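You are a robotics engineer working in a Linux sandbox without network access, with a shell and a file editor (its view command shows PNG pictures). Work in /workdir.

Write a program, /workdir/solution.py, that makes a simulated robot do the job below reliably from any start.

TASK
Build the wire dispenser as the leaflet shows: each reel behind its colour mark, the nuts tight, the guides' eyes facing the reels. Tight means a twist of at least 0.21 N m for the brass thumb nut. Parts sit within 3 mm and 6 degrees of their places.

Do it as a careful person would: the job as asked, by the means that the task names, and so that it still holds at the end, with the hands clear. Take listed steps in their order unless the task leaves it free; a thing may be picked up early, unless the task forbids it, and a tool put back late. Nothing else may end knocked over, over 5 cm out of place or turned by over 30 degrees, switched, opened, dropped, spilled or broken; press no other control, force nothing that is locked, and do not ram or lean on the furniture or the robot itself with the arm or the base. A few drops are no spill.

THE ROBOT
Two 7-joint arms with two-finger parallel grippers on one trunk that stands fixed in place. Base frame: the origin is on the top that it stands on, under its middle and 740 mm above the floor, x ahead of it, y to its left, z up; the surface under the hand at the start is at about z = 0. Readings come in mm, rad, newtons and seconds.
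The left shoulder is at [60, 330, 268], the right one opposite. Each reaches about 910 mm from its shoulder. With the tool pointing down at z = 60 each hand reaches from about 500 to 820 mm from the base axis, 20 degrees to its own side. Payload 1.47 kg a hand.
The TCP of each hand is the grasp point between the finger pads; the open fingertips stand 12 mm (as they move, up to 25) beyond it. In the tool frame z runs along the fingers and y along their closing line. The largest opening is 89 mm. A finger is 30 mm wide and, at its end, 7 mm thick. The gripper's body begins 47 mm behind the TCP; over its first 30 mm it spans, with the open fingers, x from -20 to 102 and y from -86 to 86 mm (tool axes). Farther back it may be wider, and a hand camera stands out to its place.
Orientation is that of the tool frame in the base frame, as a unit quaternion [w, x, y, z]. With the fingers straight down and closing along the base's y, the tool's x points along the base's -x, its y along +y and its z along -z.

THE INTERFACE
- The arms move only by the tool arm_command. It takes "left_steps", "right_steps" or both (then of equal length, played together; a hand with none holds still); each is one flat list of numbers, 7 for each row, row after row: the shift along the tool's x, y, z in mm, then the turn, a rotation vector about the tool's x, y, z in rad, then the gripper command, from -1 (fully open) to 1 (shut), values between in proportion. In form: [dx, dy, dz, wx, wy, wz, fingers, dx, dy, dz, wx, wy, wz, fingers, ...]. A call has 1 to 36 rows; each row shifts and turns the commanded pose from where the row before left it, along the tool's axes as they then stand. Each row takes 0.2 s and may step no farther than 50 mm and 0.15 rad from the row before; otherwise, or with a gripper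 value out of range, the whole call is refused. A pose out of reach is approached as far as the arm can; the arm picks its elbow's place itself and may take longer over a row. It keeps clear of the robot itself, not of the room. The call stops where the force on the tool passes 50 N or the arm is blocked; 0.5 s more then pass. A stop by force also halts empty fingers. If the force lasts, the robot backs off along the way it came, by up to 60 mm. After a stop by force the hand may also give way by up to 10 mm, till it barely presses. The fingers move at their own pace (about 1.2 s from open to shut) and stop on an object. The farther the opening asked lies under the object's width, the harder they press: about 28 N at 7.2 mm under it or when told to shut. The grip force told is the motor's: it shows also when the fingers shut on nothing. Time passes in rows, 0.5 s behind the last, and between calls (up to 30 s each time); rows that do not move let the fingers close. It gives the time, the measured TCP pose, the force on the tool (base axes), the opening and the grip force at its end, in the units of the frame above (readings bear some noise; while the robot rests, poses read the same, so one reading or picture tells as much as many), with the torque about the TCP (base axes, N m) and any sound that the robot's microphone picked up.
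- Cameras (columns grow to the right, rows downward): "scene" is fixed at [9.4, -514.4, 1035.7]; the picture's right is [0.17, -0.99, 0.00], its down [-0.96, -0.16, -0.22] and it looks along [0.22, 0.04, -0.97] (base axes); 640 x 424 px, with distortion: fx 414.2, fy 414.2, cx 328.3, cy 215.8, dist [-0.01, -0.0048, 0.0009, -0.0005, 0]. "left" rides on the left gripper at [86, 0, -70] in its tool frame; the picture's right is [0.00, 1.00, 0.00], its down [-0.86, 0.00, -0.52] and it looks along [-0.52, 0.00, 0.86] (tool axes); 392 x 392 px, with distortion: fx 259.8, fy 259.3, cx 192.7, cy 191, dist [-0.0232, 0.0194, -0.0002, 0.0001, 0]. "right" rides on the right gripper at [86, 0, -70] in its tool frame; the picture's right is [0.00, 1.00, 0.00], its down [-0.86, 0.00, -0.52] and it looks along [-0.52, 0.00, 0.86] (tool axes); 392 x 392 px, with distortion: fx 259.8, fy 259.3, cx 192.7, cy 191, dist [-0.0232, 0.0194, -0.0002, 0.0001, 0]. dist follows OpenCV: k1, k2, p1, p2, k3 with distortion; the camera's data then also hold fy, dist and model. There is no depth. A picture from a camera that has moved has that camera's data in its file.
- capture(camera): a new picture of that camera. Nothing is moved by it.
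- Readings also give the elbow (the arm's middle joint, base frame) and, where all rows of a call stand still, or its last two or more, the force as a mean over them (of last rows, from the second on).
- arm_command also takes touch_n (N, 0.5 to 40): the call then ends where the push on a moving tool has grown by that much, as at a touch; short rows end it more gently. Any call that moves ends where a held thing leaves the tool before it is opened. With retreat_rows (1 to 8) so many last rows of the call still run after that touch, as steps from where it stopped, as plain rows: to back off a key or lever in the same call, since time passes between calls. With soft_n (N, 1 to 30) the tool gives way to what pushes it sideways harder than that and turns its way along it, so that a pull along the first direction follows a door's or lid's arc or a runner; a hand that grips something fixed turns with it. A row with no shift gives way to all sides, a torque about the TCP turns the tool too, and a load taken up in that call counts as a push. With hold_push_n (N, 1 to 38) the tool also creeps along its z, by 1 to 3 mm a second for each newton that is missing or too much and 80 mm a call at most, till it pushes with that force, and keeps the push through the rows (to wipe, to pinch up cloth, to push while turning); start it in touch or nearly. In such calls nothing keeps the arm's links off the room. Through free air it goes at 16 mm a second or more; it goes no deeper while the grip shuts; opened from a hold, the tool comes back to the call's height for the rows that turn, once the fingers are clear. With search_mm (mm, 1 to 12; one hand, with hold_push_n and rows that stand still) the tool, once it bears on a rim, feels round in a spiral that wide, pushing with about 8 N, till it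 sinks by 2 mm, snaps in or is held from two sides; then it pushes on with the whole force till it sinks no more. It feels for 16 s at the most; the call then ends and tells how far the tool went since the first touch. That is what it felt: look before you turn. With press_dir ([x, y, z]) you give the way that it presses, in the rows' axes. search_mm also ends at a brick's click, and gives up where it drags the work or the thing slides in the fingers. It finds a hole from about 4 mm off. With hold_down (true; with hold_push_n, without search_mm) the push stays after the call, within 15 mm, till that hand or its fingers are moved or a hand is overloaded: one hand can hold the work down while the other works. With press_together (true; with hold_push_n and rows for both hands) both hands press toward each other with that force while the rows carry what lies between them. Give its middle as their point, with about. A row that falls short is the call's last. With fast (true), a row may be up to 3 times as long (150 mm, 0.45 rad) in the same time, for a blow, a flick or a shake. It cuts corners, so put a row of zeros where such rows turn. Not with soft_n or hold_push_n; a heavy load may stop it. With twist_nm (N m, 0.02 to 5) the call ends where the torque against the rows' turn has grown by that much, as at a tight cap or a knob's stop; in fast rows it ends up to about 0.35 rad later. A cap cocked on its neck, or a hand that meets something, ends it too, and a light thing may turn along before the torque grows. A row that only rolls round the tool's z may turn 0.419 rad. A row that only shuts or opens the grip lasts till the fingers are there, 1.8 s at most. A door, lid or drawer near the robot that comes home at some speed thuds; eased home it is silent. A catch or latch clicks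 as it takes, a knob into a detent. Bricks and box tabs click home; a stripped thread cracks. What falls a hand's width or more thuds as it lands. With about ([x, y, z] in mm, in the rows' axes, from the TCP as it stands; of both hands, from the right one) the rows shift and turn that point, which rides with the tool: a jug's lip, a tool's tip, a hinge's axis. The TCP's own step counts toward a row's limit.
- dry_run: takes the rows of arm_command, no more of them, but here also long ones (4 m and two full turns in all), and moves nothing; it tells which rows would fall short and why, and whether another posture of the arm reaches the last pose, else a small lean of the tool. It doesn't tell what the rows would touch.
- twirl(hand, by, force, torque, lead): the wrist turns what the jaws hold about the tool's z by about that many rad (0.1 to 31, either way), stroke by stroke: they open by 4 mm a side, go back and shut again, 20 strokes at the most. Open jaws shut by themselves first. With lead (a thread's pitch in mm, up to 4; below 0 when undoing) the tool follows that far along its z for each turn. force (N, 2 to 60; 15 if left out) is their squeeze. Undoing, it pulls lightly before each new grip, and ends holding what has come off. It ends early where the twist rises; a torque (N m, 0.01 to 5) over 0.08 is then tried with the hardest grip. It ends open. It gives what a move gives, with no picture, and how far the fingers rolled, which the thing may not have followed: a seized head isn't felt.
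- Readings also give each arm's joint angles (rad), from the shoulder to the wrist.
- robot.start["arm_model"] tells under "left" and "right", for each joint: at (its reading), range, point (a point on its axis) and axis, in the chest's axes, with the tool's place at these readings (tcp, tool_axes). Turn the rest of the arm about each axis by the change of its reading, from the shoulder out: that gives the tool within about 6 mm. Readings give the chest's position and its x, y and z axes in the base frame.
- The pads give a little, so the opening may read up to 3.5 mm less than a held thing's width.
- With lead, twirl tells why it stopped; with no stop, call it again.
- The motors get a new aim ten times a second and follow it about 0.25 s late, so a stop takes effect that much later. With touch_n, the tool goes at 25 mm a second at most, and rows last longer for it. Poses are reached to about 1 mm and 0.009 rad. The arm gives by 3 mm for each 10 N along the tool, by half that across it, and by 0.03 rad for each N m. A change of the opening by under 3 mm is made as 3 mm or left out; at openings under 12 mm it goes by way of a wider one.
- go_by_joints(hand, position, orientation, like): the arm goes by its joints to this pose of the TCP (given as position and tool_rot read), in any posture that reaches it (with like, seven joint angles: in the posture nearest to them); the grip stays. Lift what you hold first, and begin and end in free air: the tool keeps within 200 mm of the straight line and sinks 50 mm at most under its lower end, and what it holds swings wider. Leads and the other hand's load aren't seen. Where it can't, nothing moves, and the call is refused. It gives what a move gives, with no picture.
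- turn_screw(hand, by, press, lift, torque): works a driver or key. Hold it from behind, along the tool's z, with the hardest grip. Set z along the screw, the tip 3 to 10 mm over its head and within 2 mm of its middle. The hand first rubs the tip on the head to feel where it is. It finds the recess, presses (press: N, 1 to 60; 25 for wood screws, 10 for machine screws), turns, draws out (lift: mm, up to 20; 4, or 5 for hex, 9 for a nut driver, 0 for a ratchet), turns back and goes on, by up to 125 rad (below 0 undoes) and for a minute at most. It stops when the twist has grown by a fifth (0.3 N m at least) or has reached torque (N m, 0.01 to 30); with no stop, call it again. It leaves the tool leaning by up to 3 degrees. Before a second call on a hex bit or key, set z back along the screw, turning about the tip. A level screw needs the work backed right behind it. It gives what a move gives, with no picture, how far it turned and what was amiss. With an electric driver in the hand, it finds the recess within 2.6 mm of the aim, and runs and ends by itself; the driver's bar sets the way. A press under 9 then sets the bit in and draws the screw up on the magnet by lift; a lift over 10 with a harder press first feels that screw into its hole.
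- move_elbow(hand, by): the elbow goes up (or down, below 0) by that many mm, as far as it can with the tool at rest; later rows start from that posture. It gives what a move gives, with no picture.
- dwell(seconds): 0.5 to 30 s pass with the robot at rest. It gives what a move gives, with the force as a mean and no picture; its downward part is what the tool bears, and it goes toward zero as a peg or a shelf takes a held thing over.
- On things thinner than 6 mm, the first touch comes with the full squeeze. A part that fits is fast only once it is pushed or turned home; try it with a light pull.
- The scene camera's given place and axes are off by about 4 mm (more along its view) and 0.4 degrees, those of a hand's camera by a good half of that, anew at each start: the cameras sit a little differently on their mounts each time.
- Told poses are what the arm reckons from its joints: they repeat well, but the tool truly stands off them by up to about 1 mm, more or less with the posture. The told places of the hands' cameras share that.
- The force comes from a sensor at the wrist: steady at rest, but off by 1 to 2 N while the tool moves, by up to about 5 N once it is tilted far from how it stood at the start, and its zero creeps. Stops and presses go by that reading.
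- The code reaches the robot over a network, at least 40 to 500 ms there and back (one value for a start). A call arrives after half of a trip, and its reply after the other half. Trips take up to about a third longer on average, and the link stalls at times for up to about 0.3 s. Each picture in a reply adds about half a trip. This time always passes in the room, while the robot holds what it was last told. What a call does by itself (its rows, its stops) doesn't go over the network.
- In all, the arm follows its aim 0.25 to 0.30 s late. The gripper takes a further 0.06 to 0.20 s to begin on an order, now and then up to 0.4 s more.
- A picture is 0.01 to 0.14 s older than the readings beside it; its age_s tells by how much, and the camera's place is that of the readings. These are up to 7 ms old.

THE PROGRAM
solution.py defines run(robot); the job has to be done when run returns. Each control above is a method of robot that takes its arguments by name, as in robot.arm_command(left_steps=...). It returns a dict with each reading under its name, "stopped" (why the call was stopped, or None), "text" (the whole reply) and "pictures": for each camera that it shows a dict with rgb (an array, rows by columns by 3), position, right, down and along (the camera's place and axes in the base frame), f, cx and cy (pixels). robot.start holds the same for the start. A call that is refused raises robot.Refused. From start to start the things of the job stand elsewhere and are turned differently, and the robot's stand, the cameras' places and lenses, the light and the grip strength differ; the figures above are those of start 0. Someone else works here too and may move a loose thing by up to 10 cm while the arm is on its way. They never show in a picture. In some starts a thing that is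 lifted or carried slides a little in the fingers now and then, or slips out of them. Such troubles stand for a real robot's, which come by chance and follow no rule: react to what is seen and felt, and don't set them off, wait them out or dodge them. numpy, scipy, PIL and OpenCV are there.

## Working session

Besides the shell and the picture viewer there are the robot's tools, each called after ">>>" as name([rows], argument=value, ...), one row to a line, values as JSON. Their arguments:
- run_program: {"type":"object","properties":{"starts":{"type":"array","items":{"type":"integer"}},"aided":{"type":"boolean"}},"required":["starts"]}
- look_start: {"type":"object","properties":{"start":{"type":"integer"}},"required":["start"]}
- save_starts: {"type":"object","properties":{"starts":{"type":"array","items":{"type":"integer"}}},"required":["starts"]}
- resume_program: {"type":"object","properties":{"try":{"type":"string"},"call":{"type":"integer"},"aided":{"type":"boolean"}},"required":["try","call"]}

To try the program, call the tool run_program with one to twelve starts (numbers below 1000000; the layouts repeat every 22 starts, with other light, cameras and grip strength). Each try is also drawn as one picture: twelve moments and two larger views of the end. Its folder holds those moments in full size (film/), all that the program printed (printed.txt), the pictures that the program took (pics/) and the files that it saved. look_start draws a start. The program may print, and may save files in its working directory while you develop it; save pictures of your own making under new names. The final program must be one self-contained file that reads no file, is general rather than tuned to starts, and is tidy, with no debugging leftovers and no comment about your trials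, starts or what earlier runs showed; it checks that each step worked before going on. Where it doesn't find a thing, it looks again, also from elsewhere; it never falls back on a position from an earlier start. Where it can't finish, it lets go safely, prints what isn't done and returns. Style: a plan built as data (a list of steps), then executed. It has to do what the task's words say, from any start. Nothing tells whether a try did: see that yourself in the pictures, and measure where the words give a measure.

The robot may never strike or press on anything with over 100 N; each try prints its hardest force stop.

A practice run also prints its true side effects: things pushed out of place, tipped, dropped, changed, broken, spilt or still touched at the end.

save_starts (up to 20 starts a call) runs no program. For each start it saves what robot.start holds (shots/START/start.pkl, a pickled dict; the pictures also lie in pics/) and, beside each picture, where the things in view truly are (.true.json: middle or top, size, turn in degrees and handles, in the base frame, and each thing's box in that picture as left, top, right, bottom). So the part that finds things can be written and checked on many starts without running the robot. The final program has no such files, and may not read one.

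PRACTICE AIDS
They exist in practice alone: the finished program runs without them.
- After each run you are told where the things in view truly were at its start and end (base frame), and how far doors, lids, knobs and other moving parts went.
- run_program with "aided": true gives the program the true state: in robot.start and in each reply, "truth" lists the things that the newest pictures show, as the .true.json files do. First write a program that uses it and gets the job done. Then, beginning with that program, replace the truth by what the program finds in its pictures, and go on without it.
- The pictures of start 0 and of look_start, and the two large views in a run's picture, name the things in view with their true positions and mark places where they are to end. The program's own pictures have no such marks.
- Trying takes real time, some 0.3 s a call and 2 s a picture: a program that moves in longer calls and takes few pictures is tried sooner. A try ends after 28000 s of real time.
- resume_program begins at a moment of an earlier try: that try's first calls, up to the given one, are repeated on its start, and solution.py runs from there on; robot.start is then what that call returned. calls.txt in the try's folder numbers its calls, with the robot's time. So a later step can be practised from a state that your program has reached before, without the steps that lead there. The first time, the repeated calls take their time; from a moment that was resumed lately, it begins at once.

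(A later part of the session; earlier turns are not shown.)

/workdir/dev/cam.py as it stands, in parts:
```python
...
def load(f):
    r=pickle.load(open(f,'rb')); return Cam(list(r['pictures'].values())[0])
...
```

>>> run_program(starts=[0,1,3,4,5,6,7,9,10,13,17,21], aided=true)

```text
start 0: the program ran to its end; ended at 33 s after 18 calls; force stops 0; side effects: none; picture: runs/009_start0/film.png
truly, at the start (base frame, mm): dispenser base middle [226.0, -464.0, 46.0], turned -82.0 degrees; brake hub middle [404.0, -386.0, 9.0], turned 173.0 degrees; yellow wire reel middle [393.0, -250.0, 23.0], turned -175.0 degrees; clamp hub middle [156.0, -650.0, 9.0], turned 179.0 degrees; wire guide middle [368.0, -458.0, 30.0], turned -90.0 degrees; brake hub middle [317.0, -288.0, 9.0], turned 172.0 degrees; white wire reel middle [242.0, -278.0, 23.0], turned 163.0 degrees; clamp hub middle [285.0, -675.0, 9.0], turned -176.0 degrees; wire guide middle [368.0, -510.0, 30.0], turned -90.0 degrees; brake hub middle [404.0, -165.0, 9.0], turned -177.0 degrees; blue wire reel middle [228.0, -191.0, 23.0], turned 166.0 degrees; clamp hub middle [347.0, -610.0, 9.0], turned -180.0 degrees; wire guide middle [368.0, -562.0, 30.0], turned -90.0 degrees; brass thumb nut middle [146.0, -704.0, 7.0], turned 157.0 degrees; brass thumb nut middle [229.0, -725.0, 7.0], turned 174.0 degrees; brass thumb nut middle [401.0, -632.0, 7.0], turned -166.0 degrees
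truly, at the end (base frame, mm): dispenser base middle [226.0, -464.0, 46.0], turned -82.0 degrees; brake hub middle [404.0, -386.0, 9.0], turned 173.0 degrees; yellow wire reel middle [393.0, -250.0, 23.0], turned -175.0 degrees; clamp hub middle [156.0, -650.0, 9.0], turned 179.0 degrees; wire guide middle [368.0, -458.0, 30.0], turned -90.0 degrees; brake hub middle [317.0, -288.0, 9.0], turned 172.0 degrees; white wire reel middle [242.0, -278.0, 23.0], turned 163.0 degrees; clamp hub middle [285.0, -675.0, 9.0], turned -176.0 degrees; wire guide middle [368.0, -510.0, 30.0], turned -90.0 degrees; brake hub middle [404.0, -165.0, 9.0], turned -177.0 degrees; blue wire reel middle [228.0, -191.0, 23.0], turned 166.0 degrees; clamp hub middle [347.0, -610.0, 9.0], turned -180.0 degrees; wire guide middle [368.0, -562.0, 30.0], turned -90.0 degrees; brass thumb nut middle [146.0, -704.0, 7.0], turned 157.0 degrees; brass thumb nut middle [229.0, -725.0, 7.0], turned 174.0 degrees; brass thumb nut middle [401.0, -632.0, 7.0], turned -166.0 degrees

start 1: the program ran to its end; ended at 33 s after 18 calls; force stops 0; side effects: none; picture: runs/009_start1/film.png
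truly, at the start (base frame, mm): dispenser base middle [223.0, -469.0, 46.0], turned -84.0 degrees; brake hub middle [348.0, -382.0, 9.0], turned -178.0 degrees; yellow wire reel middle [302.0, -281.0, 23.0], turned 179.0 degrees; clamp hub middle [218.0, -632.0, 9.0], turned -180.0 degrees; wire guide middle [368.0, -458.0, 30.0], turned -90.0 degrees; brake hub middle [398.0, -275.0, 9.0], turned 147.0 degrees; white wire reel middle [186.0, -274.0, 23.0], turned 164.0 degrees; clamp hub middle [271.0, -639.0, 9.0], turned -179.0 degrees; wire guide middle [368.0, -510.0, 30.0], turned -90.0 degrees; brake hub middle [332.0, -172.0, 9.0], turned -157.0 degrees; blue wire reel middle [148.0, -150.0, 23.0], turned 148.0 degrees; clamp hub middle [345.0, -611.0, 9.0], turned -169.0 degrees; wire guide middle [368.0, -562.0, 30.0], turned -90.0 degrees; brass thumb nut middle [182.0, -688.0, 7.0], turned 172.0 degrees; brass thumb nut middle [214.0, -737.0, 7.0], turned 179.0 degrees; brass thumb nut middle [380.0, -687.0, 7.0], turned 164.0 degrees
truly, at the end (base frame, mm): dispenser base middle [223.0, -469.0, 46.0], turned -84.0 degrees; brake hub middle [348.0, -382.0, 9.0], turned -178.0 degrees; yellow wire reel middle [302.0, -281.0, 23.0], turned 179.0 degrees; clamp hub middle [218.0, -632.0, 9.0], turned -180.0 degrees; wire guide middle [368.0, -458.0, 30.0], turned -90.0 degrees; brake hub middle [398.0, -275.0, 9.0], turned 147.0 degrees; white wire reel middle [186.0, -274.0, 23.0], turned 164.0 degrees; clamp hub middle [271.0, -639.0, 9.0], turned -179.0 degrees; wire guide middle [368.0, -510.0, 30.0], turned -90.0 degrees; brake hub middle [332.0, -172.0, 9.0], turned -157.0 degrees; blue wire reel middle [148.0, -150.0, 23.0], turned 148.0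 degrees; clamp hub middle [345.0, -611.0, 9.0], turned -169.0 degrees; wire guide middle [368.0, -562.0, 30.0], turned -90.0 degrees; brass thumb nut middle [182.0, -688.0, 7.0], turned 172.0 degrees; small latch lock middle [360.0, 210.0, 19.0], turned -90.0 degrees; leaflet middle [529.0, 350.0, 133.0], turned -90.0 degrees

start 3: the program ran to its end; ended at 35 s after 18 calls; force stops 0; side effects: none; picture: runs/009_start3/film.png
truly, at the start (base frame, mm): dispenser base middle [219.0, -444.0, 46.0], turned -88.0 degrees; brake hub middle [353.0, -396.0, 9.0], turned -155.0 degrees; yellow wire reel middle [303.0, -242.0, 23.0], turned 177.0 degrees; clamp hub middle [173.0, -622.0, 9.0], turned -162.0 degrees; wire guide middle [368.0, -458.0, 30.0], turned -90.0 degrees; brake hub middle [339.0, -310.0, 9.0], turned 178.0 degrees; white wire reel middle [167.0, -262.0, 23.0], turned -175.0 degrees; clamp hub middle [241.0, -664.0, 9.0], turned 151.0 degrees; wire guide middle [368.0, -510.0, 30.0], turned -90.0 degrees; brake hub middle [299.0, -167.0, 9.0], turned 175.0 degrees; blue wire reel middle [183.0, -149.0, 23.0], turned -176.0 degrees; clamp hub middle [306.0, -642.0, 9.0], turned 168.0 degrees; wire guide middle [368.0, -562.0, 30.0], turned -90.0 degrees; brass thumb nut middle [157.0, -697.0, 7.0], turned 162.0 degrees; brass thumb nut middle [258.0, -725.0, 7.0], turned 174.0 degrees; brass thumb nut middle [424.0, -652.0, 7.0], turned 156.0 degrees
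truly, at the end (base frame, mm): dispenser base middle [219.0, -444.0, 46.0], turned -88.0 degrees; brake hub middle [353.0, -396.0, 9.0], turned -155.0 degrees; yellow wire reel middle [303.0, -242.0, 23.0], turned 177.0 degrees; clamp hub middle [173.0, -622.0, 9.0], turned -162.0 degrees; wire guide middle [368.0, -458.0, 30.0], turned -90.0 degrees; brake hub middle [339.0, -310.0, 9.0], turned 178.0 degrees; white wire reel middle [167.0, -262.0, 23.0], turned -175.0 degrees; clamp hub middle [241.0, -664.0, 9.0], turned 151.0 degrees; wire guide middle [368.0, -510.0, 30.0], turned -90.0 degrees; brake hub middle [299.0, -167.0, 9.0], turned 175.0 degrees; blue wire reel middle [183.0, -149.0, 23.0], turned -176.0 degrees; clamp hub middle [306.0, -642.0, 9.0], turned 168.0 degrees; wire guide middle [368.0, -562.0, 30.0], turned -90.0 degrees; brass thumb nut middle [157.0, -697.0, 7.0], turned 162.0 degrees; brass thumb nut middle [258.0, -725.0, 7.0], turned 174.0 degrees; brass thumb nut middle [424.0, -652.0, 7.0], turned 156.0 degrees

start 4: the program ran to its end; ended at 28 s after 18 calls; force stops 0; side effects: none; picture: runs/009_start4/film.png
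truly, at the start (base frame, mm): dispenser base middle [210.0, -452.0, 46.0], turned -80.0 degrees; brake hub middle [339.0, -395.0, 9.0], turned 144.0 degrees; yellow wire reel middle [329.0, -245.0, 23.0], turned 172.0 degrees; clamp hub middle [165.0, -656.0, 9.0], turned -157.0 degrees; wire guide middle [368.0, -458.0, 30.0], turned -90.0 degrees; brake hub middle [402.0, -295.0, 9.0], turned -160.0 degrees; white wire reel middle [218.0, -266.0, 23.0], turned -165.0 degrees; clamp hub middle [231.0, -633.0, 9.0], turned -149.0 degrees; wire guide middle [368.0, -510.0, 30.0], turned -90.0 degrees; brake hub middle [368.0, -169.0, 9.0], turned 168.0 degrees; clamp hub middle [368.0, -674.0, 9.0], turned -171.0 degrees; wire guide middle [368.0, -562.0, 30.0], turned -90.0 degrees; brass thumb nut middle [246.0, -742.0, 7.0], turned 177.0 degrees; brass thumb nut middle [253.0, -693.0, 7.0], turned 179.0 degrees; brass thumb nut middle [451.0, -690.0, 7.0], turned -156.0 degrees; small retainer middle [360.0, 140.0, 7.0], turned -82.0 degrees
truly, at the end (base frame, mm): dispenser base middle [210.0, -452.0, 46.0], turned -80.0 degrees; brake hub middle [339.0, -395.0, 9.0], turned 144.0 degrees; yellow wire reel middle [329.0, -245.0, 23.0], turned 172.0 degrees; clamp hub middle [165.0, -656.0, 9.0], turned -157.0 degrees; wire guide middle [368.0, -458.0, 30.0], turned -90.0 degrees; brake hub middle [402.0, -295.0, 9.0], turned -160.0 degrees; white wire reel middle [218.0, -266.0, 23.0], turned -165.0 degrees; clamp hub middle [231.0, -633.0, 9.0], turned -149.0 degrees; wire guide middle [368.0, -510.0, 30.0], turned -90.0 degrees; brake hub middle [368.0, -169.0, 9.0], turned 168.0 degrees; blue wire reel middle [145.0, -163.0, 23.0], turned -158.0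 degrees; clamp hub middle [368.0, -674.0, 9.0], turned -171.0 degrees; wire guide middle [368.0, -562.0, 30.0], turned -90.0 degrees; brass thumb nut middle [246.0, -742.0, 7.0], turned 177.0 degrees; brass thumb nut middle [253.0, -693.0, 7.0], turned 179.0 degrees; brass thumb nut middle [451.0, -690.0, 7.0], turned -156.0 degrees

start 5: the program ran to its end; ended at 33 s after 18 calls; force stops 0; side effects: none; picture: runs/009_start5/film.png
truly, at the start (base frame, mm): dispenser base middle [223.0, -453.0, 46.0], turned -89.0 degrees; brake hub middle [330.0, -390.0, 9.0], turned -163.0 degrees; yellow wire reel middle [305.0, -272.0, 23.0], turned 170.0 degrees; clamp hub middle [88.0, -569.0, 9.0], turned 161.0 degrees; wire guide middle [368.0, -458.0, 30.0], turned -90.0 degrees; brake hub middle [371.0, -312.0, 9.0], turned -180.0 degrees; white wire reel middle [225.0, -257.0, 23.0], turned -178.0 degrees; clamp hub middle [212.0, -621.0, 9.0], turned -171.0 degrees; wire guide middle [368.0, -510.0, 30.0], turned -90.0 degrees; brake hub middle [308.0, -141.0, 9.0], turned 154.0 degrees; clamp hub middle [393.0, -656.0, 9.0], turned -172.0 degrees; wire guide middle [368.0, -562.0, 30.0], turned -90.0 degrees; brass thumb nut middle [131.0, -661.0, 7.0], turned 159.0 degrees; brass thumb nut middle [223.0, -701.0, 7.0], turned -167.0 degrees; brass thumb nut middle [382.0, -719.0, 7.0], turned -163.0 degrees; small retainer middle [360.0, 140.0, 7.0], turned -82.0 degrees
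truly, at the end (base frame, mm): dispenser base middle [223.0, -453.0, 46.0], turned -89.0 degrees; brake hub middle [330.0, -390.0, 9.0], turned -163.0 degrees; yellow wire reel middle [305.0, -272.0, 23.0], turned 170.0 degrees; clamp hub middle [88.0, -569.0, 9.0], turned 161.0 degrees; wire guide middle [368.0, -458.0, 30.0], turned -90.0 degrees; brake hub middle [371.0, -312.0, 9.0], turned -180.0 degrees; white wire reel middle [225.0, -257.0, 23.0], turned -178.0 degrees; clamp hub middle [212.0, -621.0, 9.0], turned -171.0 degrees; wire guide middle [368.0, -510.0, 30.0], turned -90.0 degrees; brake hub middle [308.0, -141.0, 9.0], turned 154.0 degrees; blue wire reel middle [167.0, -157.0, 23.0], turned 160.0 degrees; clamp hub middle [393.0, -656.0, 9.0], turned -172.0 degrees; wire guide middle [368.0, -562.0, 30.0], turned -90.0 degrees; brass thumb nut middle [131.0, -661.0, 7.0], turned 159.0 degrees; brass thumb nut middle [223.0, -701.0, 7.0], turned -167.0 degrees; brass thumb nut middle [382.0, -719.0, 7.0], turned -163.0 degrees

start 6: the program ran to its end; ended at 31 s after 18 calls; force stops 0; side effects: none; picture: runs/009_start6/film.png
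truly, at the start (base frame, mm): dispenser base middle [207.0, -457.0, 46.0], turned -98.0 degrees; brake hub middle [334.0, -381.0, 9.0], turned 162.0 degrees; yellow wire reel middle [299.0, -250.0, 23.0], turned -175.0 degrees; clamp hub middle [216.0, -626.0, 9.0], turned -173.0 degrees; wire guide middle [368.0, -458.0, 30.0], turned -90.0 degrees; brake hub middle [408.0, -357.0, 9.0], turned 175.0 degrees; white wire reel middle [184.0, -276.0, 23.0], turned -170.0 degrees; clamp hub middle [323.0, -578.0, 9.0], turned -159.0 degrees; wire guide middle [368.0, -510.0, 30.0], turned -90.0 degrees; brake hub middle [221.0, -152.0, 9.0], turned -155.0 degrees; blue wire reel middle [126.0, -167.0, 23.0], turned -177.0 degrees; clamp hub middle [337.0, -674.0, 9.0], turned -160.0 degrees; wire guide middle [368.0, -562.0, 30.0], turned -90.0 degrees; brass thumb nut middle [195.0, -690.0, 7.0], turned 149.0 degrees; brass thumb nut middle [258.0, -725.0, 7.0], turned -179.0 degrees; brass thumb nut middle [422.0, -617.0, 7.0], turned -152.0 degrees
truly, at the end (base frame, mm): dispenser base middle [207.0, -457.0, 46.0], turned -98.0 degrees; brake hub middle [334.0, -381.0, 9.0], turned 162.0 degrees; yellow wire reel middle [299.0, -250.0, 23.0], turned -175.0 degrees; clamp hub middle [216.0, -626.0, 9.0], turned -173.0 degrees; wire guide middle [368.0, -458.0, 30.0], turned -90.0 degrees; brake hub middle [408.0, -357.0, 9.0], turned 175.0 degrees; white wire reel middle [184.0, -276.0, 23.0], turned -170.0 degrees; clamp hub middle [323.0, -578.0, 9.0], turned -159.0 degrees; wire guide middle [368.0, -510.0, 30.0], turned -90.0 degrees; brake hub middle [221.0, -152.0, 9.0], turned -155.0 degrees; blue wire reel middle [126.0, -167.0, 23.0], turned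 -177.0 degrees; brass thumb nut middle [195.0, -690.0, 7.0], turned 149.0 degrees; brass thumb nut middle [258.0, -725.0, 7.0], turned -179.0 degrees; small latch lock middle [360.0, 210.0, 19.0], turned -90.0 degrees; leaflet middle [568.0, -436.0, 133.0], turned -93.0 degrees; leaflet middle [529.0, 350.0, 133.0], turned -90.0 degrees

start 7: the program ran to its end; ended at 31 s after 18 calls; force stops 0; side effects: none; picture: runs/009_start7/film.png
truly, at the start (base frame, mm): dispenser base middle [208.0, -446.0, 46.0], turned -84.0 degrees; brake hub middle [340.0, -410.0, 9.0], turned -180.0 degrees; yellow wire reel middle [388.0, -247.0, 23.0], turned -178.0 degrees; clamp hub middle [95.0, -616.0, 9.0], turned 162.0 degrees; wire guide middle [368.0, -458.0, 30.0], turned -90.0 degrees; brake hub middle [350.0, -321.0, 9.0], turned -170.0 degrees; white wire reel middle [238.0, -267.0, 23.0], turned -173.0 degrees; clamp hub middle [278.0, -622.0, 9.0], turned -178.0 degrees; wire guide middle [368.0, -510.0, 30.0], turned -90.0 degrees; brake hub middle [318.0, -132.0, 9.0], turned 168.0 degrees; blue wire reel middle [187.0, -186.0, 23.0], turned 179.0 degrees; clamp hub middle [286.0, -691.0, 9.0], turned 175.0 degrees; wire guide middle [368.0, -562.0, 30.0], turned -90.0 degrees; brass thumb nut middle [199.0, -689.0, 7.0], turned -171.0 degrees; brass thumb nut middle [227.0, -738.0, 7.0], turned 178.0 degrees; brass thumb nut middle [350.0, -705.0, 7.0], turned 175.0 degrees
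truly, at the end (base frame, mm): dispenser base middle [208.0, -446.0, 46.0], turned -84.0 degrees; brake hub middle [340.0, -410.0, 9.0], turned -180.0 degrees; yellow wire reel middle [388.0, -247.0, 23.0], turned -178.0 degrees; clamp hub middle [95.0, -616.0, 9.0], turned 162.0 degrees; wire guide middle [368.0, -458.0, 30.0], turned -90.0 degrees; brake hub middle [350.0, -321.0, 9.0], turned -170.0 degrees; white wire reel middle [238.0, -267.0, 23.0], turned -173.0 degrees; clamp hub middle [278.0, -622.0, 9.0], turned -178.0 degrees; wire guide middle [368.0, -510.0, 30.0], turned -90.0 degrees; brake hub middle [318.0, -132.0, 9.0], turned 168.0 degrees; blue wire reel middle [187.0, -186.0, 23.0], turned 179.0 degrees; clamp hub middle [286.0, -691.0, 9.0], turned 175.0 degrees; wire guide middle [368.0, -562.0, 30.0], turned -90.0 degrees; brass thumb nut middle [199.0, -689.0, 7.0], turned -171.0 degrees; brass thumb nut middle [227.0, -738.0, 7.0], turned 178.0 degrees; brass thumb nut middle [350.0, -705.0, 7.0], turned 175.0 degrees

start 9: the program ran to its end; ended at 29 s after 18 calls; force stops 0; side effects: none; picture: runs/009_start9/film.png
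truly, at the start (base frame, mm): dispenser base middle [206.0, -455.0, 46.0], turned -92.0 degrees; brake hub middle [320.0, -465.0, 9.0], turned -176.0 degrees; yellow wire reel middle [352.0, -241.0, 23.0], turned 177.0 degrees; clamp hub middle [195.0, -665.0, 9.0], turned -171.0 degrees; wire guide middle [368.0, -458.0, 30.0], turned -90.0 degrees; brake hub middle [352.0, -346.0, 9.0], turned 154.0 degrees; white wire reel middle [235.0, -261.0, 23.0], turned -173.0 degrees; clamp hub middle [284.0, -653.0, 9.0], turned 170.0 degrees; wire guide middle [368.0, -510.0, 30.0], turned -90.0 degrees; brake hub middle [255.0, -123.0, 9.0], turned 175.0 degrees; blue wire reel middle [127.0, -167.0, 23.0], turned -153.0 degrees; clamp hub middle [307.0, -594.0, 9.0], turned -164.0 degrees; wire guide middle [368.0, -562.0, 30.0], turned -90.0 degrees; brass thumb nut middle [204.0, -741.0, 7.0], turned -165.0 degrees; brass thumb nut middle [257.0, -738.0, 7.0], turned 173.0 degrees; brass thumb nut middle [407.0, -666.0, 7.0], turned 144.0 degrees
truly, at the end (base frame, mm): dispenser base middle [206.0, -455.0, 46.0], turned -92.0 degrees; brake hub middle [320.0, -465.0, 9.0], turned -176.0 degrees; yellow wire reel middle [352.0, -241.0, 23.0], turned 177.0 degrees; clamp hub middle [195.0, -665.0, 9.0], turned -171.0 degrees; wire guide middle [368.0, -458.0, 30.0], turned -90.0 degrees; brake hub middle [352.0, -346.0, 9.0], turned 154.0 degrees; white wire reel middle [235.0, -261.0, 23.0], turned -173.0 degrees; clamp hub middle [284.0, -653.0, 9.0], turned 170.0 degrees; brake hub middle [255.0, -123.0, 9.0], turned 175.0 degrees; blue wire reel middle [127.0, -167.0, 23.0], turned -153.0 degrees; clamp hub middle [307.0, -594.0, 9.0], turned -164.0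 degrees; brass thumb nut middle [204.0, -741.0, 7.0], turned -165.0 degrees; brass thumb nut middle [257.0, -738.0, 7.0], turned 173.0 degrees; brass thumb nut middle [407.0, -666.0, 7.0], turned 144.0 degrees; leaflet middle [537.0, -371.0, 133.0], turned -93.0 degrees; small latch lock middle [360.0, 210.0, 19.0], turned -90.0 degrees

start 10: the program ran to its end; ended at 35 s after 18 calls; force stops 0; side effects: none; picture: runs/009_start10/film.png
truly, at the start (base frame, mm): dispenser base middle [239.0, -453.0, 46.0], turned -98.0 degrees; brake hub middle [358.0, -381.0, 9.0], turned 157.0 degrees; yellow wire reel middle [309.0, -272.0, 23.0], turned 173.0 degrees; clamp hub middle [210.0, -632.0, 9.0], turned -167.0 degrees; wire guide middle [368.0, -458.0, 30.0], turned -90.0 degrees; brake hub middle [371.0, -312.0, 9.0], turned -180.0 degrees; white wire reel middle [171.0, -266.0, 23.0], turned 157.0 degrees; clamp hub middle [270.0, -634.0, 9.0], turned 174.0 degrees; wire guide middle [368.0, -510.0, 30.0], turned -90.0 degrees; brake hub middle [297.0, -136.0, 9.0], turned -153.0 degrees; blue wire reel middle [158.0, -143.0, 23.0], turned 175.0 degrees; clamp hub middle [405.0, -639.0, 9.0], turned 160.0 degrees; wire guide middle [368.0, -562.0, 30.0], turned -90.0 degrees; brass thumb nut middle [141.0, -670.0, 7.0], turned 178.0 degrees; brass thumb nut middle [261.0, -689.0, 7.0], turned -160.0 degrees; brass thumb nut middle [316.0, -700.0, 7.0], turned 165.0 degrees
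truly, at the end (base frame, mm): dispenser base middle [239.0, -453.0, 46.0], turned -98.0 degrees; brake hub middle [358.0, -381.0, 9.0], turned 157.0 degrees; yellow wire reel middle [309.0, -272.0, 23.0], turned 173.0 degrees; clamp hub middle [210.0, -632.0, 9.0], turned -167.0 degrees; wire guide middle [368.0, -458.0, 30.0], turned -90.0 degrees; brake hub middle [371.0, -312.0, 9.0], turned -180.0 degrees; white wire reel middle [171.0, -266.0, 23.0], turned 157.0 degrees; clamp hub middle [270.0, -634.0, 9.0], turned 174.0 degrees; wire guide middle [368.0, -510.0, 30.0], turned -90.0 degrees; brake hub middle [297.0, -136.0, 9.0], turned -153.0 degrees; blue wire reel middle [158.0, -143.0, 23.0], turned 175.0 degrees; wire guide middle [368.0, -562.0, 30.0], turned -90.0 degrees; brass thumb nut middle [141.0, -670.0, 7.0], turned 178.0 degrees; brass thumb nut middle [261.0, -689.0, 7.0], turned -160.0 degrees; leaflet middle [528.0, -328.0, 133.0], turned -95.0 degrees; small latch lock middle [360.0, 210.0, 19.0], turned -90.0 degrees

start 13: the program ran to its end; ended at 30 s after 18 calls; force stops 0; side effects: none; picture: runs/009_start13/film.png
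truly, at the start (base frame, mm): dispenser base middle [250.0, -436.0, 46.0], turned -92.0 degrees; brake hub middle [363.0, -388.0, 9.0], turned 169.0 degrees; yellow wire reel middle [332.0, -245.0, 23.0], turned 173.0 degrees; clamp hub middle [132.0, -537.0, 9.0], turned 149.0 degrees; wire guide middle [368.0, -458.0, 30.0], turned -90.0 degrees; brake hub middle [375.0, -321.0, 9.0], turned -178.0 degrees; white wire reel middle [197.0, -248.0, 23.0], turned -180.0 degrees; clamp hub middle [255.0, -615.0, 9.0], turned 177.0 degrees; wire guide middle [368.0, -510.0, 30.0], turned -90.0 degrees; brake hub middle [359.0, -139.0, 9.0], turned 149.0 degrees; blue wire reel middle [202.0, -152.0, 23.0], turned -168.0 degrees; clamp hub middle [354.0, -621.0, 9.0], turned 163.0 degrees; wire guide middle [368.0, -562.0, 30.0], turned -90.0 degrees; brass thumb nut middle [167.0, -720.0, 7.0], turned -150.0 degrees; brass thumb nut middle [158.0, -595.0, 7.0], turned 179.0 degrees; brass thumb nut middle [315.0, -731.0, 7.0], turned 166.0 degrees
truly, at the end (base frame, mm): dispenser base middle [250.0, -436.0, 46.0], turned -92.0 degrees; brake hub middle [363.0, -388.0, 9.0], turned 169.0 degrees; yellow wire reel middle [332.0, -245.0, 23.0], turned 173.0 degrees; clamp hub middle [132.0, -537.0, 9.0], turned 149.0 degrees; wire guide middle [368.0, -458.0, 30.0], turned -90.0 degrees; brake hub middle [375.0, -321.0, 9.0], turned -178.0 degrees; white wire reel middle [197.0, -248.0, 23.0], turned -180.0 degrees; clamp hub middle [255.0, -615.0, 9.0], turned 177.0 degrees; wire guide middle [368.0, -510.0, 30.0], turned -90.0 degrees; brake hub middle [359.0, -139.0, 9.0], turned 149.0 degrees; blue wire reel middle [202.0, -152.0, 23.0], turned -168.0 degrees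; clamp hub middle [354.0, -621.0, 9.0], turned 163.0 degrees; wire guide middle [368.0, -562.0, 30.0], turned -90.0 degrees; brass thumb nut middle [167.0, -720.0, 7.0], turned -150.0 degrees; brass thumb nut middle [158.0, -595.0, 7.0], turned 179.0 degrees; brass thumb nut middle [315.0, -731.0, 7.0], turned 166.0 degrees

start 17: the program ran to its end; ended at 31 s after 18 calls; force stops 0; side effects: none; picture: runs/009_start17/film.png
truly, at the start (base frame, mm): dispenser base middle [237.0, -453.0, 46.0], turned -96.0 degrees; brake hub middle [354.0, -395.0, 9.0], turned 163.0 degrees; yellow wire reel middle [311.0, -246.0, 23.0], turned -171.0 degrees; clamp hub middle [117.0, -510.0, 9.0], turned -144.0 degrees; wire guide middle [368.0, -458.0, 30.0], turned -90.0 degrees; brake hub middle [355.0, -314.0, 9.0], turned 177.0 degrees; clamp hub middle [232.0, -618.0, 9.0], turned 177.0 degrees; wire guide middle [368.0, -510.0, 30.0], turned -90.0 degrees; brake hub middle [319.0, -131.0, 9.0], turned 170.0 degrees; clamp hub middle [319.0, -656.0, 9.0], turned -178.0 degrees; wire guide middle [368.0, -562.0, 30.0], turned -90.0 degrees; brass thumb nut middle [101.0, -597.0, 7.0], turned 173.0 degrees; brass thumb nut middle [242.0, -729.0, 7.0], turned -170.0 degrees; brass thumb nut middle [390.0, -693.0, 7.0], turned 170.0 degrees; small retainer middle [360.0, 140.0, 7.0], turned -82.0 degrees; large retainer middle [300.0, 140.0, 7.0], turned -99.0 degrees
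truly, at the end (base frame, mm): dispenser base middle [237.0, -453.0, 46.0], turned -96.0 degrees; brake hub middle [354.0, -395.0, 9.0], turned 163.0 degrees; yellow wire reel middle [311.0, -246.0, 23.0], turned -171.0 degrees; clamp hub middle [117.0, -510.0, 9.0], turned -144.0 degrees; wire guide middle [368.0, -458.0, 30.0], turned -90.0 degrees; brake hub middle [355.0, -314.0, 9.0], turned 177.0 degrees; white wire reel middle [182.0, -265.0, 23.0], turned 158.0 degrees; clamp hub middle [232.0, -618.0, 9.0], turned 177.0 degrees; wire guide middle [368.0, -510.0, 30.0], turned -90.0 degrees; brake hub middle [319.0, -131.0, 9.0], turned 170.0 degrees; blue wire reel middle [195.0, -136.0, 23.0], turned -164.0 degrees; clamp hub middle [319.0, -656.0, 9.0], turned -178.0 degrees; wire guide middle [368.0, -562.0, 30.0], turned -90.0 degrees; brass thumb nut middle [101.0, -597.0, 7.0], turned 173.0 degrees; brass thumb nut middle [242.0, -729.0, 7.0], turned -170.0 degrees; brass thumb nut middle [390.0, -693.0, 7.0], turned 170.0 degrees

start 21: the program ran to its end; ended at 31 s after 18 calls; force stops 0; side effects: none; picture: runs/009_start21/film.png
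truly, at the start (base frame, mm): dispenser base middle [233.0, -440.0, 46.0], turned -93.0 degrees; brake hub middle [391.0, -391.0, 9.0], turned -177.0 degrees; yellow wire reel middle [353.0, -253.0, 23.0], turned 180.0 degrees; clamp hub middle [212.0, -672.0, 9.0], turned 174.0 degrees; wire guide middle [368.0, -458.0, 30.0], turned -90.0 degrees; brake hub middle [399.0, -321.0, 9.0], turned -180.0 degrees; white wire reel middle [189.0, -251.0, 23.0], turned 170.0 degrees; clamp hub middle [208.0, -618.0, 9.0], turned 174.0 degrees; wire guide middle [368.0, -510.0, 30.0], turned -90.0 degrees; brake hub middle [264.0, -140.0, 9.0], turned -161.0 degrees; blue wire reel middle [272.0, -240.0, 23.0], turned -178.0 degrees; clamp hub middle [387.0, -613.0, 9.0], turned -160.0 degrees; wire guide middle [368.0, -562.0, 30.0], turned -90.0 degrees; brass thumb nut middle [203.0, -740.0, 7.0], turned -160.0 degrees; brass thumb nut middle [281.0, -718.0, 7.0], turned -160.0 degrees; brass thumb nut middle [418.0, -713.0, 7.0], turned 159.0 degrees
truly, at the end (base frame, mm): dispenser base middle [233.0, -440.0, 46.0], turned -93.0 degrees; brake hub middle [391.0, -391.0, 9.0], turned -177.0 degrees; yellow wire reel middle [353.0, -253.0, 23.0], turned 180.0 degrees; clamp hub middle [212.0, -672.0, 9.0], turned 174.0 degrees; wire guide middle [368.0, -458.0, 30.0], turned -90.0 degrees; brake hub middle [399.0, -321.0, 9.0], turned -180.0 degrees; white wire reel middle [189.0, -251.0, 23.0], turned 170.0 degrees; clamp hub middle [208.0, -618.0, 9.0], turned 174.0 degrees; wire guide middle [368.0, -510.0, 30.0], turned -90.0 degrees; brake hub middle [264.0, -140.0, 9.0], turned -161.0 degrees; blue wire reel middle [272.0, -240.0, 23.0], turned -178.0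 degrees; clamp hub middle [387.0, -613.0, 9.0], turned -160.0 degrees; wire guide middle [368.0, -562.0, 30.0], turned -90.0 degrees; brass thumb nut middle [203.0, -740.0, 7.0], turned -160.0 degrees; brass thumb nut middle [281.0, -718.0, 7.0], turned -160.0 degrees; brass thumb nut middle [418.0, -713.0, 7.0], turned 159.0 degrees
```

```bash
cd /workdir
cat > dev/v_cam.py <<'E'
def rotation(vector):
    return Rotation.from_rotvec(vector).as_matrix()


def unit(v):
    return v / np.linalg.norm(v, axis=-1, keepdims=True)


def heading(degrees):
    return np.array([math.cos(math.radians(degrees)), math.sin(math.radians(degrees)), 0.0])


def fingertip(opening):
    """How far the fingertips stand beyond the TCP: they swing on 55 mm links."""
    return math.sqrt(55.0 ** 2 - (opening / 2 - 8.9) ** 2) - 30.0


class View:
    """One picture of the hand camera, with the tool's pose and the camera's corrected place."""

    def __init__(self, reply, mount):
        picture = reply['pictures']['right']
        self.rgb = picture['rgb'].astype(np.float32)
        self.focal = np.array([picture['f'], picture.get('fy', picture['f'])], float)
        self.centre = np.array([picture['cx'], picture['cy']], float)
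        self.dist = np.array(picture.get('dist', np.zeros(5)), float)
        left, _, right = np.linalg.svd(np.array([picture['right'], picture['down'], picture['along']], float))
        self.told_axes, self.told_place = left @ right, np.array(picture['position'], float)
        self.tcp = np.array(reply['right_position'], float)
        self.tool = Rotation.from_quat(np.roll(reply['right_tool_rot'], -1)).as_matrix()
        self.opening = reply['right_grip_width']
        self.set_mount(mount)

    def set_mount(self, mount):
        """mount: the camera's shift (mm) and turn (mrad) against its told place, in its own axes."""
        self.place = self.told_place + mount[:3] @ self.told_axes
        self.axes = rotation(mount[3:] / 1000) @ self.told_axes

    def project(self, points):
        local = (np.asarray(points, float) - self.place) @ self.axes.T
        flat = np.clip(local[..., :2] / np.maximum(local[..., 2:], 1.0), -2, 2)
        x, y = flat[..., 0], flat[..., 1]
        k1, k2, p1, p2, k3 = self.dist
        r2 = x * x + y * y
        radial = 1 + r2 * (k1 + r2 * (k2 + r2 * k3))
        bent = np.stack([x * radial + 2 * p1 * x * y + p2 * (r2 + 2 * x * x),
                         y * radial + p1 * (r2 + 2 * y * y) + 2 * p2 * x * y], -1)
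        return bent * self.focal + self.centre

    def sample(self, pixels, image=None):
        """Colours at pixels of any shape (..., 2)."""
        image = self.rgb if image is None else image
        flat = np.asarray(pixels, np.float32).reshape(-1, 2)
        side = int(math.ceil(math.sqrt(len(flat) + 1)))
        square = np.zeros((side * side, 2), np.float32)
        square[:len(flat)] = flat
        colours = cv2.remap(image, square.reshape(side, side, 2), None, cv2.INTER_LINEAR,
                            borderMode=cv2.BORDER_REPLICATE)
        return colours.reshape(side * side, -1)[:len(flat)].reshape(np.shape(pixels)[:-1] + image.shape[2:])

    def fingers(self):
        """The hand's own fingers and knuckles, as solids that hide things."""
        half, tip = max(self.opening, 0) / 2, fingertip(self.opening)
        solids = []
        for side in (-1, 1):
            for x, y0, y1, z0, z1 in ((16.5, -1, 9, -42, 1.5), (16.5, 2, 17, -48, -18), (19, 0, 45, -75, -42)):
                middle = np.array([0, side * (half + (y0 + y1) / 2), tip + (z0 + z1) / 2])
                solids.append(Box(self.tcp + self.tool @ middle, self.tool, [x, (y1 - y0) / 2, (z1 - z0) / 2]))
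        return solids

    def sees(self, points, solids=(), border=3):
        """Which points lie in the picture with neither a finger nor one of the solids before them."""
        pixels = self.project(points)
        seen = np.all((pixels > border) & (pixels < np.array(self.rgb.shape[1::-1]) - 1 - border), -1)
        for solid in [*self.fingers(), *solids]:
            seen &= ~solid.hides(self.place, points)
        return seen


def slab(start, step, half):
    """Where along start + t * step a coordinate enters and leaves -half..half."""
    step = np.where(np.abs(step) < 1e-9, 1e-9, step)
    a, b = (-half - start) / step, (half - start) / step
    return np.minimum(a, b), np.maximum(a, b)


class Box:
    def __init__(self, middle, axes, half):
        self.middle, self.axes, self.half = np.asarray(middle, float), axes, np.asarray(half, float)

    def hides(self, eye, points):
        enter, leave = slab((eye - self.middle) @ self.axes, (points - eye) @ self.axes, self.half)
        enter, leave = enter.max(-1), leave.min(-1)
        return (enter < leave) & (leave > 0) & (enter < 0.998)

    def distance(self, points):
        over = np.abs((points - self.middle) @ self.axes) - self.half
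        return np.linalg.norm(np.maximum(over, 0), axis=-1) + np.minimum(over.max(-1), 0)


class Cylinder:
    def __init__(self, foot, axis, radius, height):
        self.axis, self.radius, self.half = np.asarray(axis, float), radius, height / 2
        self.middle = np.asarray(foot, float) + self.axis * self.half

    def split(self, vectors):
        along = vectors @ self.axis
        return along, vectors - np.multiply.outer(along, self.axis)

    def hides(self, eye, points):
        (start_z, start), (step_z, step) = self.split(eye - self.middle), self.split(points - eye)
        a = np.maximum((step * step).sum(-1), 1e-9)
        nearest = -(step @ start) / a
        room = nearest ** 2 - (start @ start - self.radius ** 2) / a
        enter, leave = slab(start_z, step_z, self.half)
        root = np.sqrt(np.maximum(room, 0))
        enter, leave = np.maximum(enter, nearest - root), np.minimum(leave, nearest + root)
        return (room > 0) & (enter < leave) & (leave > 0) & (enter < 0.998)

    def distance(self, points):
        along, across = self.split(points - self.middle)
        over = np.stack([np.abs(along) - self.half, np.linalg.norm(across, axis=-1) - self.radius], -1)
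        return np.linalg.norm(np.maximum(over, 0), axis=-1) + np.minimum(over.max(-1), 0)
E
cat > dev/v_head.py <<'E'
import math

import cv2
import numpy as np
from scipy import ndimage
from scipy.optimize import least_squares
from scipy.spatial.transform import Rotation

E
cat > tmp/t.py <<'E'
import sys,glob,pickle
exec(open('dev/v_head.py').read()+open('dev/v_cam.py').read())
from PIL import Image
# look at edge profiles across marks, and at finger masks
ims=[]
for f in ['runs/007_start0/k50.pkl','runs/007_start0/k100.pkl','runs/007_start0/k150.pkl','runs/009_start3/c0.pkl']:
    v=View(pickle.load(open(f,'rb')),np.zeros(6))
    g=np.stack(np.meshgrid(np.arange(392.),np.arange(392.)),-1)
    d=np.concatenate([(g-v.centre)/v.focal,np.ones((392,392,1))],-1)@v.axes
    s=v.sees(v.place+d*300)
    im=v.rgb.copy(); im[~s]=im[~s]*1.5+[40,0,40]
    ims.append(cv2.resize(im.clip(0,255).astype(np.uint8),None,fx=1.2,fy=1.2))
r2=[]
for s in (3,8,13,17):
    f=glob.glob(f'runs/00[89]_start{s}/c0.pkl')[0]; r=pickle.load(open(f,'rb')); v=View(r,np.zeros(6))
    b=[t for t in r['truth'] if t['name']=='dispenser base'][0]
    P=np.array(b['centre'][:2]+[11])+88*heading(b['yaw'])-35*heading(b['yaw']+90)
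    x,y=v.project(P).astype(int)
    r2.append(cv2.resize(v.rgb[y-39:y+39,x-39:x+39].astype(np.uint8),(470,470),interpolation=cv2.INTER_NEAREST))
Image.fromarray(np.vstack([np.hstack(ims),np.hstack(r2)])).save('tmp/a.png')
E
python3 tmp/t.py
```

```text
Traceback (most recent call last):
  File "/workdir/tmp/t.py", line 7, in <module>
    v=View(pickle.load(open(f,'rb')),np.zeros(6))
  File "<string>", line 37, in __init__
KeyError: 'right_position'
```

View /workdir/tmp/a.png

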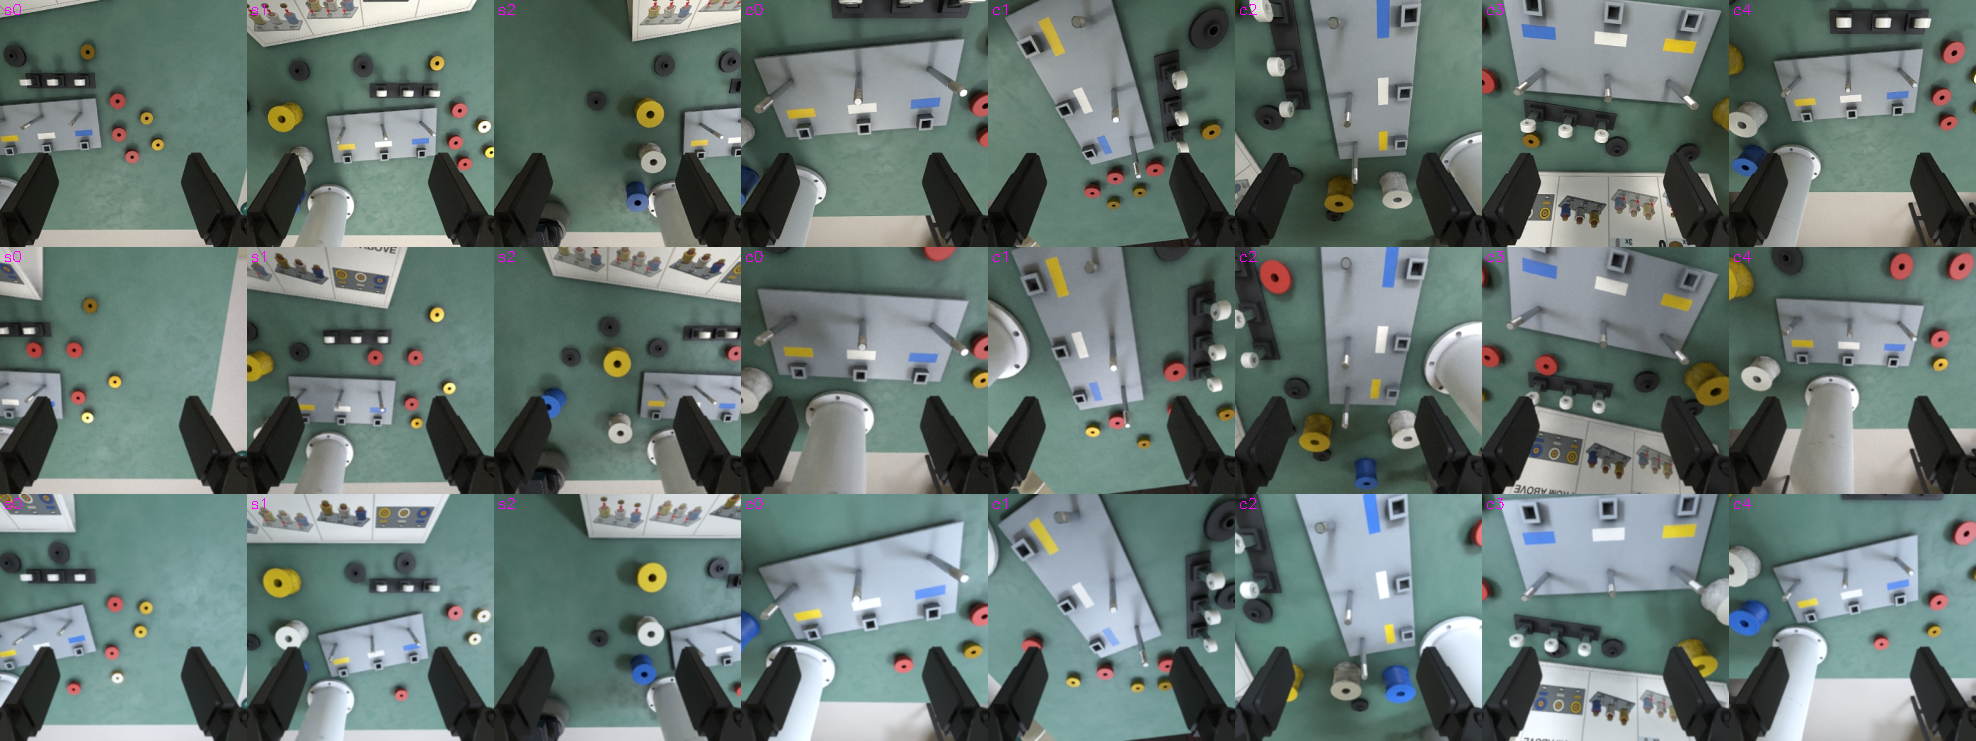

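```bash
cd /workdir; cat > tmp/t.py <<'E'
import sys,glob,pickle
exec(open('dev/v_head.py').read()+open('dev/v_cam.py').read())
np.set_printoptions(precision=4,suppress=True,linewidth=200)
for s in range(0,24,2):
    d=pickle.load(open(f'shots/{s}/start.pkl','rb')); v=View(d,np.zeros(6))
    print(s,((v.place-v.tcp)@v.tool).round(1),(v.axes@v.tool).round(3).ravel(),v.focal,v.centre,v.dist)
r=pickle.load(open('runs/009_start3/c0.pkl','rb')); print(r.keys(), r['text'][:200])
E
python3 tmp/t.py
```

```text
0 [ 86.2   0.  -71. ] [ 0.001  1.     0.    -0.856  0.001 -0.517 -0.517  0.     0.856] [259.8 259.3] [192.7 191. ] [-0.0232  0.0194 -0.0002  0.0001  0.    ]
2 [ 86.6  -0.6 -71.2] [ 0.001  1.     0.002 -0.856  0.002 -0.518 -0.518 -0.001  0.856] [259.8 259.3] [192.7 191. ] [-0.0232  0.0194 -0.0002  0.0001  0.    ]
4 [ 85.2   0.9 -71. ] [-0.002  1.    -0.    -0.855 -0.002 -0.518 -0.518 -0.001  0.855] [259.8 259.3] [192.7 191. ] [-0.0232  0.0194 -0.0002  0.0001  0.    ]
6 [ 86.3  -0.  -71.2] [-0.001  1.     0.002 -0.856  0.    -0.517 -0.517 -0.002  0.856] [259.8 259.3] [192.7 191. ] [-0.0232  0.0194 -0.0002  0.0001  0.    ]
8 [ 85.7  -0.4 -71. ] [-0.     1.    -0.002 -0.856 -0.001 -0.518 -0.518  0.002  0.856] [259.8 259.3] [192.7 191. ] [-0.0232  0.0194 -0.0002  0.0001  0.    ]
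10 [ 86.3  -0.8 -71.1] [-0.     1.    -0.    -0.856 -0.001 -0.517 -0.517  0.     0.856] [259.8 259.3] [192.7 191. ] [-0.0232  0.0194 -0.0002  0.0001  0.    ]
12 [ 85.3  -0.8 -70.9] [ 0.001  1.     0.001 -0.856  0.002 -0.517 -0.517 -0.001  0.856] [259.8 259.3] [192.7 191. ] [-0.0232  0.0194 -0.0002  0.0001  0.    ]
14 [ 84.9   0.5 -71.1] [-0.001  1.     0.    -0.855 -0.001 -0.518 -0.518 -0.001  0.855] [259.8 259.3] [192.7 191. ] [-0.0232  0.0194 -0.0002  0.0001  0.    ]
16 [ 86.3   0.4 -70.8] [-0.001  1.    -0.002 -0.856 -0.001 -0.517 -0.517  0.001  0.856] [259.8 259.3] [192.7 191. ] [-0.0232  0.0194 -0.0002  0.0001  0.    ]
18 [ 86.2  -0.4 -70.9] [ 0.     1.    -0.    -0.856  0.    -0.517 -0.517  0.     0.856] [259.8 259.3] [192.7 191. ] [-0.0232  0.0194 -0.0002  0.0001  0.    ]
20 [ 85.3  -0.8 -71.1] [-0.001  1.     0.    -0.856 -0.    -0.517 -0.517 -0.     0.856] [259.8 259.3] [192.7 191. ] [-0.0232  0.0194 -0.0002  0.0001  0.    ]
22 [ 84.7   0.1 -70.8] [ 0.001  1.     0.    -0.856  0.001 -0.518 -0.518  0.     0.856] [259.8 259.3] [192.7 191. ] [-0.0232  0.0194 -0.0002  0.0001  0.    ]
dict_keys(['stopped', 'text', 'taken', 'truth', 'pictures']) taken
```

```bash
cd /workdir; python3 - <<'E'
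s=open('dev/v_cam.py').read()
s=s.replace("""    def __init__(self, reply, mount):
        picture = reply['pictures']['right']
""","""    def __init__(self, picture, reading, mount):
""").replace("reply['right_","reading['right_")
open('dev/v_cam.py','w').write(s)
E
cat > dev/off.py <<'E'
import sys,glob,pickle,os,re,time
from PIL import Image
for f in os.environ.get('MODS','v_head v_cam').split(): exec(open(f'/workdir/dev/{f}.py').read())
np.set_printoptions(precision=2,suppress=True,linewidth=200)
def load(f,mount=np.zeros(6),opening=88.8,start=None):
    r=pickle.load(open(f,'rb'))
    if 'reading' in r: 
        v=View(r['picture'],r['reading'],mount); v.rec=r; return v
    d=pickle.load(open(start or os.path.dirname(f)+'/start.pkl','rb'))
    v0=View(d['pictures']['right'],d,np.zeros(6))
    v=View(r['pictures']['right'],d,mount)
    v.tool=v.told_axes.T@v0.told_axes@v0.tool; v.tcp=v.told_place-v.tool@((v0.told_place-v0.tcp)@v0.tool); v.opening=opening; v.truth=r.get('truth')
    return v
def runs(): return sorted(glob.glob('/workdir/runs/00[89]_start*'),key=lambda d:int(d.split('start')[1]))
def truth(d):
    T={}
    for f in glob.glob(d+'/*.pkl'):
        for t in pickle.load(open(f,'rb')).get('truth',[]): T[(t['name'],tuple(t['centre']))]=t
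    return list(T.values())
def save(ims,cols,name='/workdir/tmp/a.png'):
    H=max(i.shape[0] for i in ims);W=max(i.shape[1] for i in ims)
    ims=[np.pad(np.clip(i,0,255).astype(np.uint8),((0,H-i.shape[0]),(0,W-i.shape[1]),(0,0))) for i in ims]
    while len(ims)%cols: ims.append(np.zeros_like(ims[0]))
    Image.fromarray(np.vstack([np.hstack(ims[i:i+cols]) for i in range(0,len(ims),cols)])).save(name)
E
cat > tmp/t.py <<'E'
exec(open('dev/off.py').read())
ims=[]
for f,o in [('k50',66.9),('k100',44.1),('k150',21.9),('b4',88.8)]:
    v=load(('runs/007_start0/' if f[0]=='k' else 'runs/005_start0/')+f+'.pkl',opening=o,start='shots/0/start.pkl'); print(v.tcp)
    g=np.stack(np.meshgrid(np.arange(392.),np.arange(392.)),-1)
    d=np.concatenate([(g-v.centre)/v.focal,np.ones((392,392,1))],-1)@v.axes
    s=v.sees(v.place+d*300)
    im=v.rgb.copy(); im[~s]=im[~s]*1.5+[40,0,40]
    ims.append(cv2.resize(im,None,fx=1.2,fy=1.2))
for s in (3,8,13,17):
    f=glob.glob(f'runs/00[89]_start{s}/c0.pkl')[0]; v=load(f)
    b=[t for t in v.truth if t['name']=='dispenser base'][0]
    P=np.array(b['centre'][:2]+[11])+88*heading(b['yaw'])-35*heading(b['yaw']+90)
    x,y=v.project(P).astype(int)
    ims.append(cv2.resize(v.rgb[y-39:y+39,x-39:x+39],(470,470),interpolation=cv2.INTER_NEAREST))
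save(ims,4)
E
python3 tmp/t.py
```

```text
[ 329.53 -199.56  208.97]
[ 329.53 -199.56  208.87]
[ 329.54 -199.56  208.87]
[ 378.47 -639.57  200.72]
```

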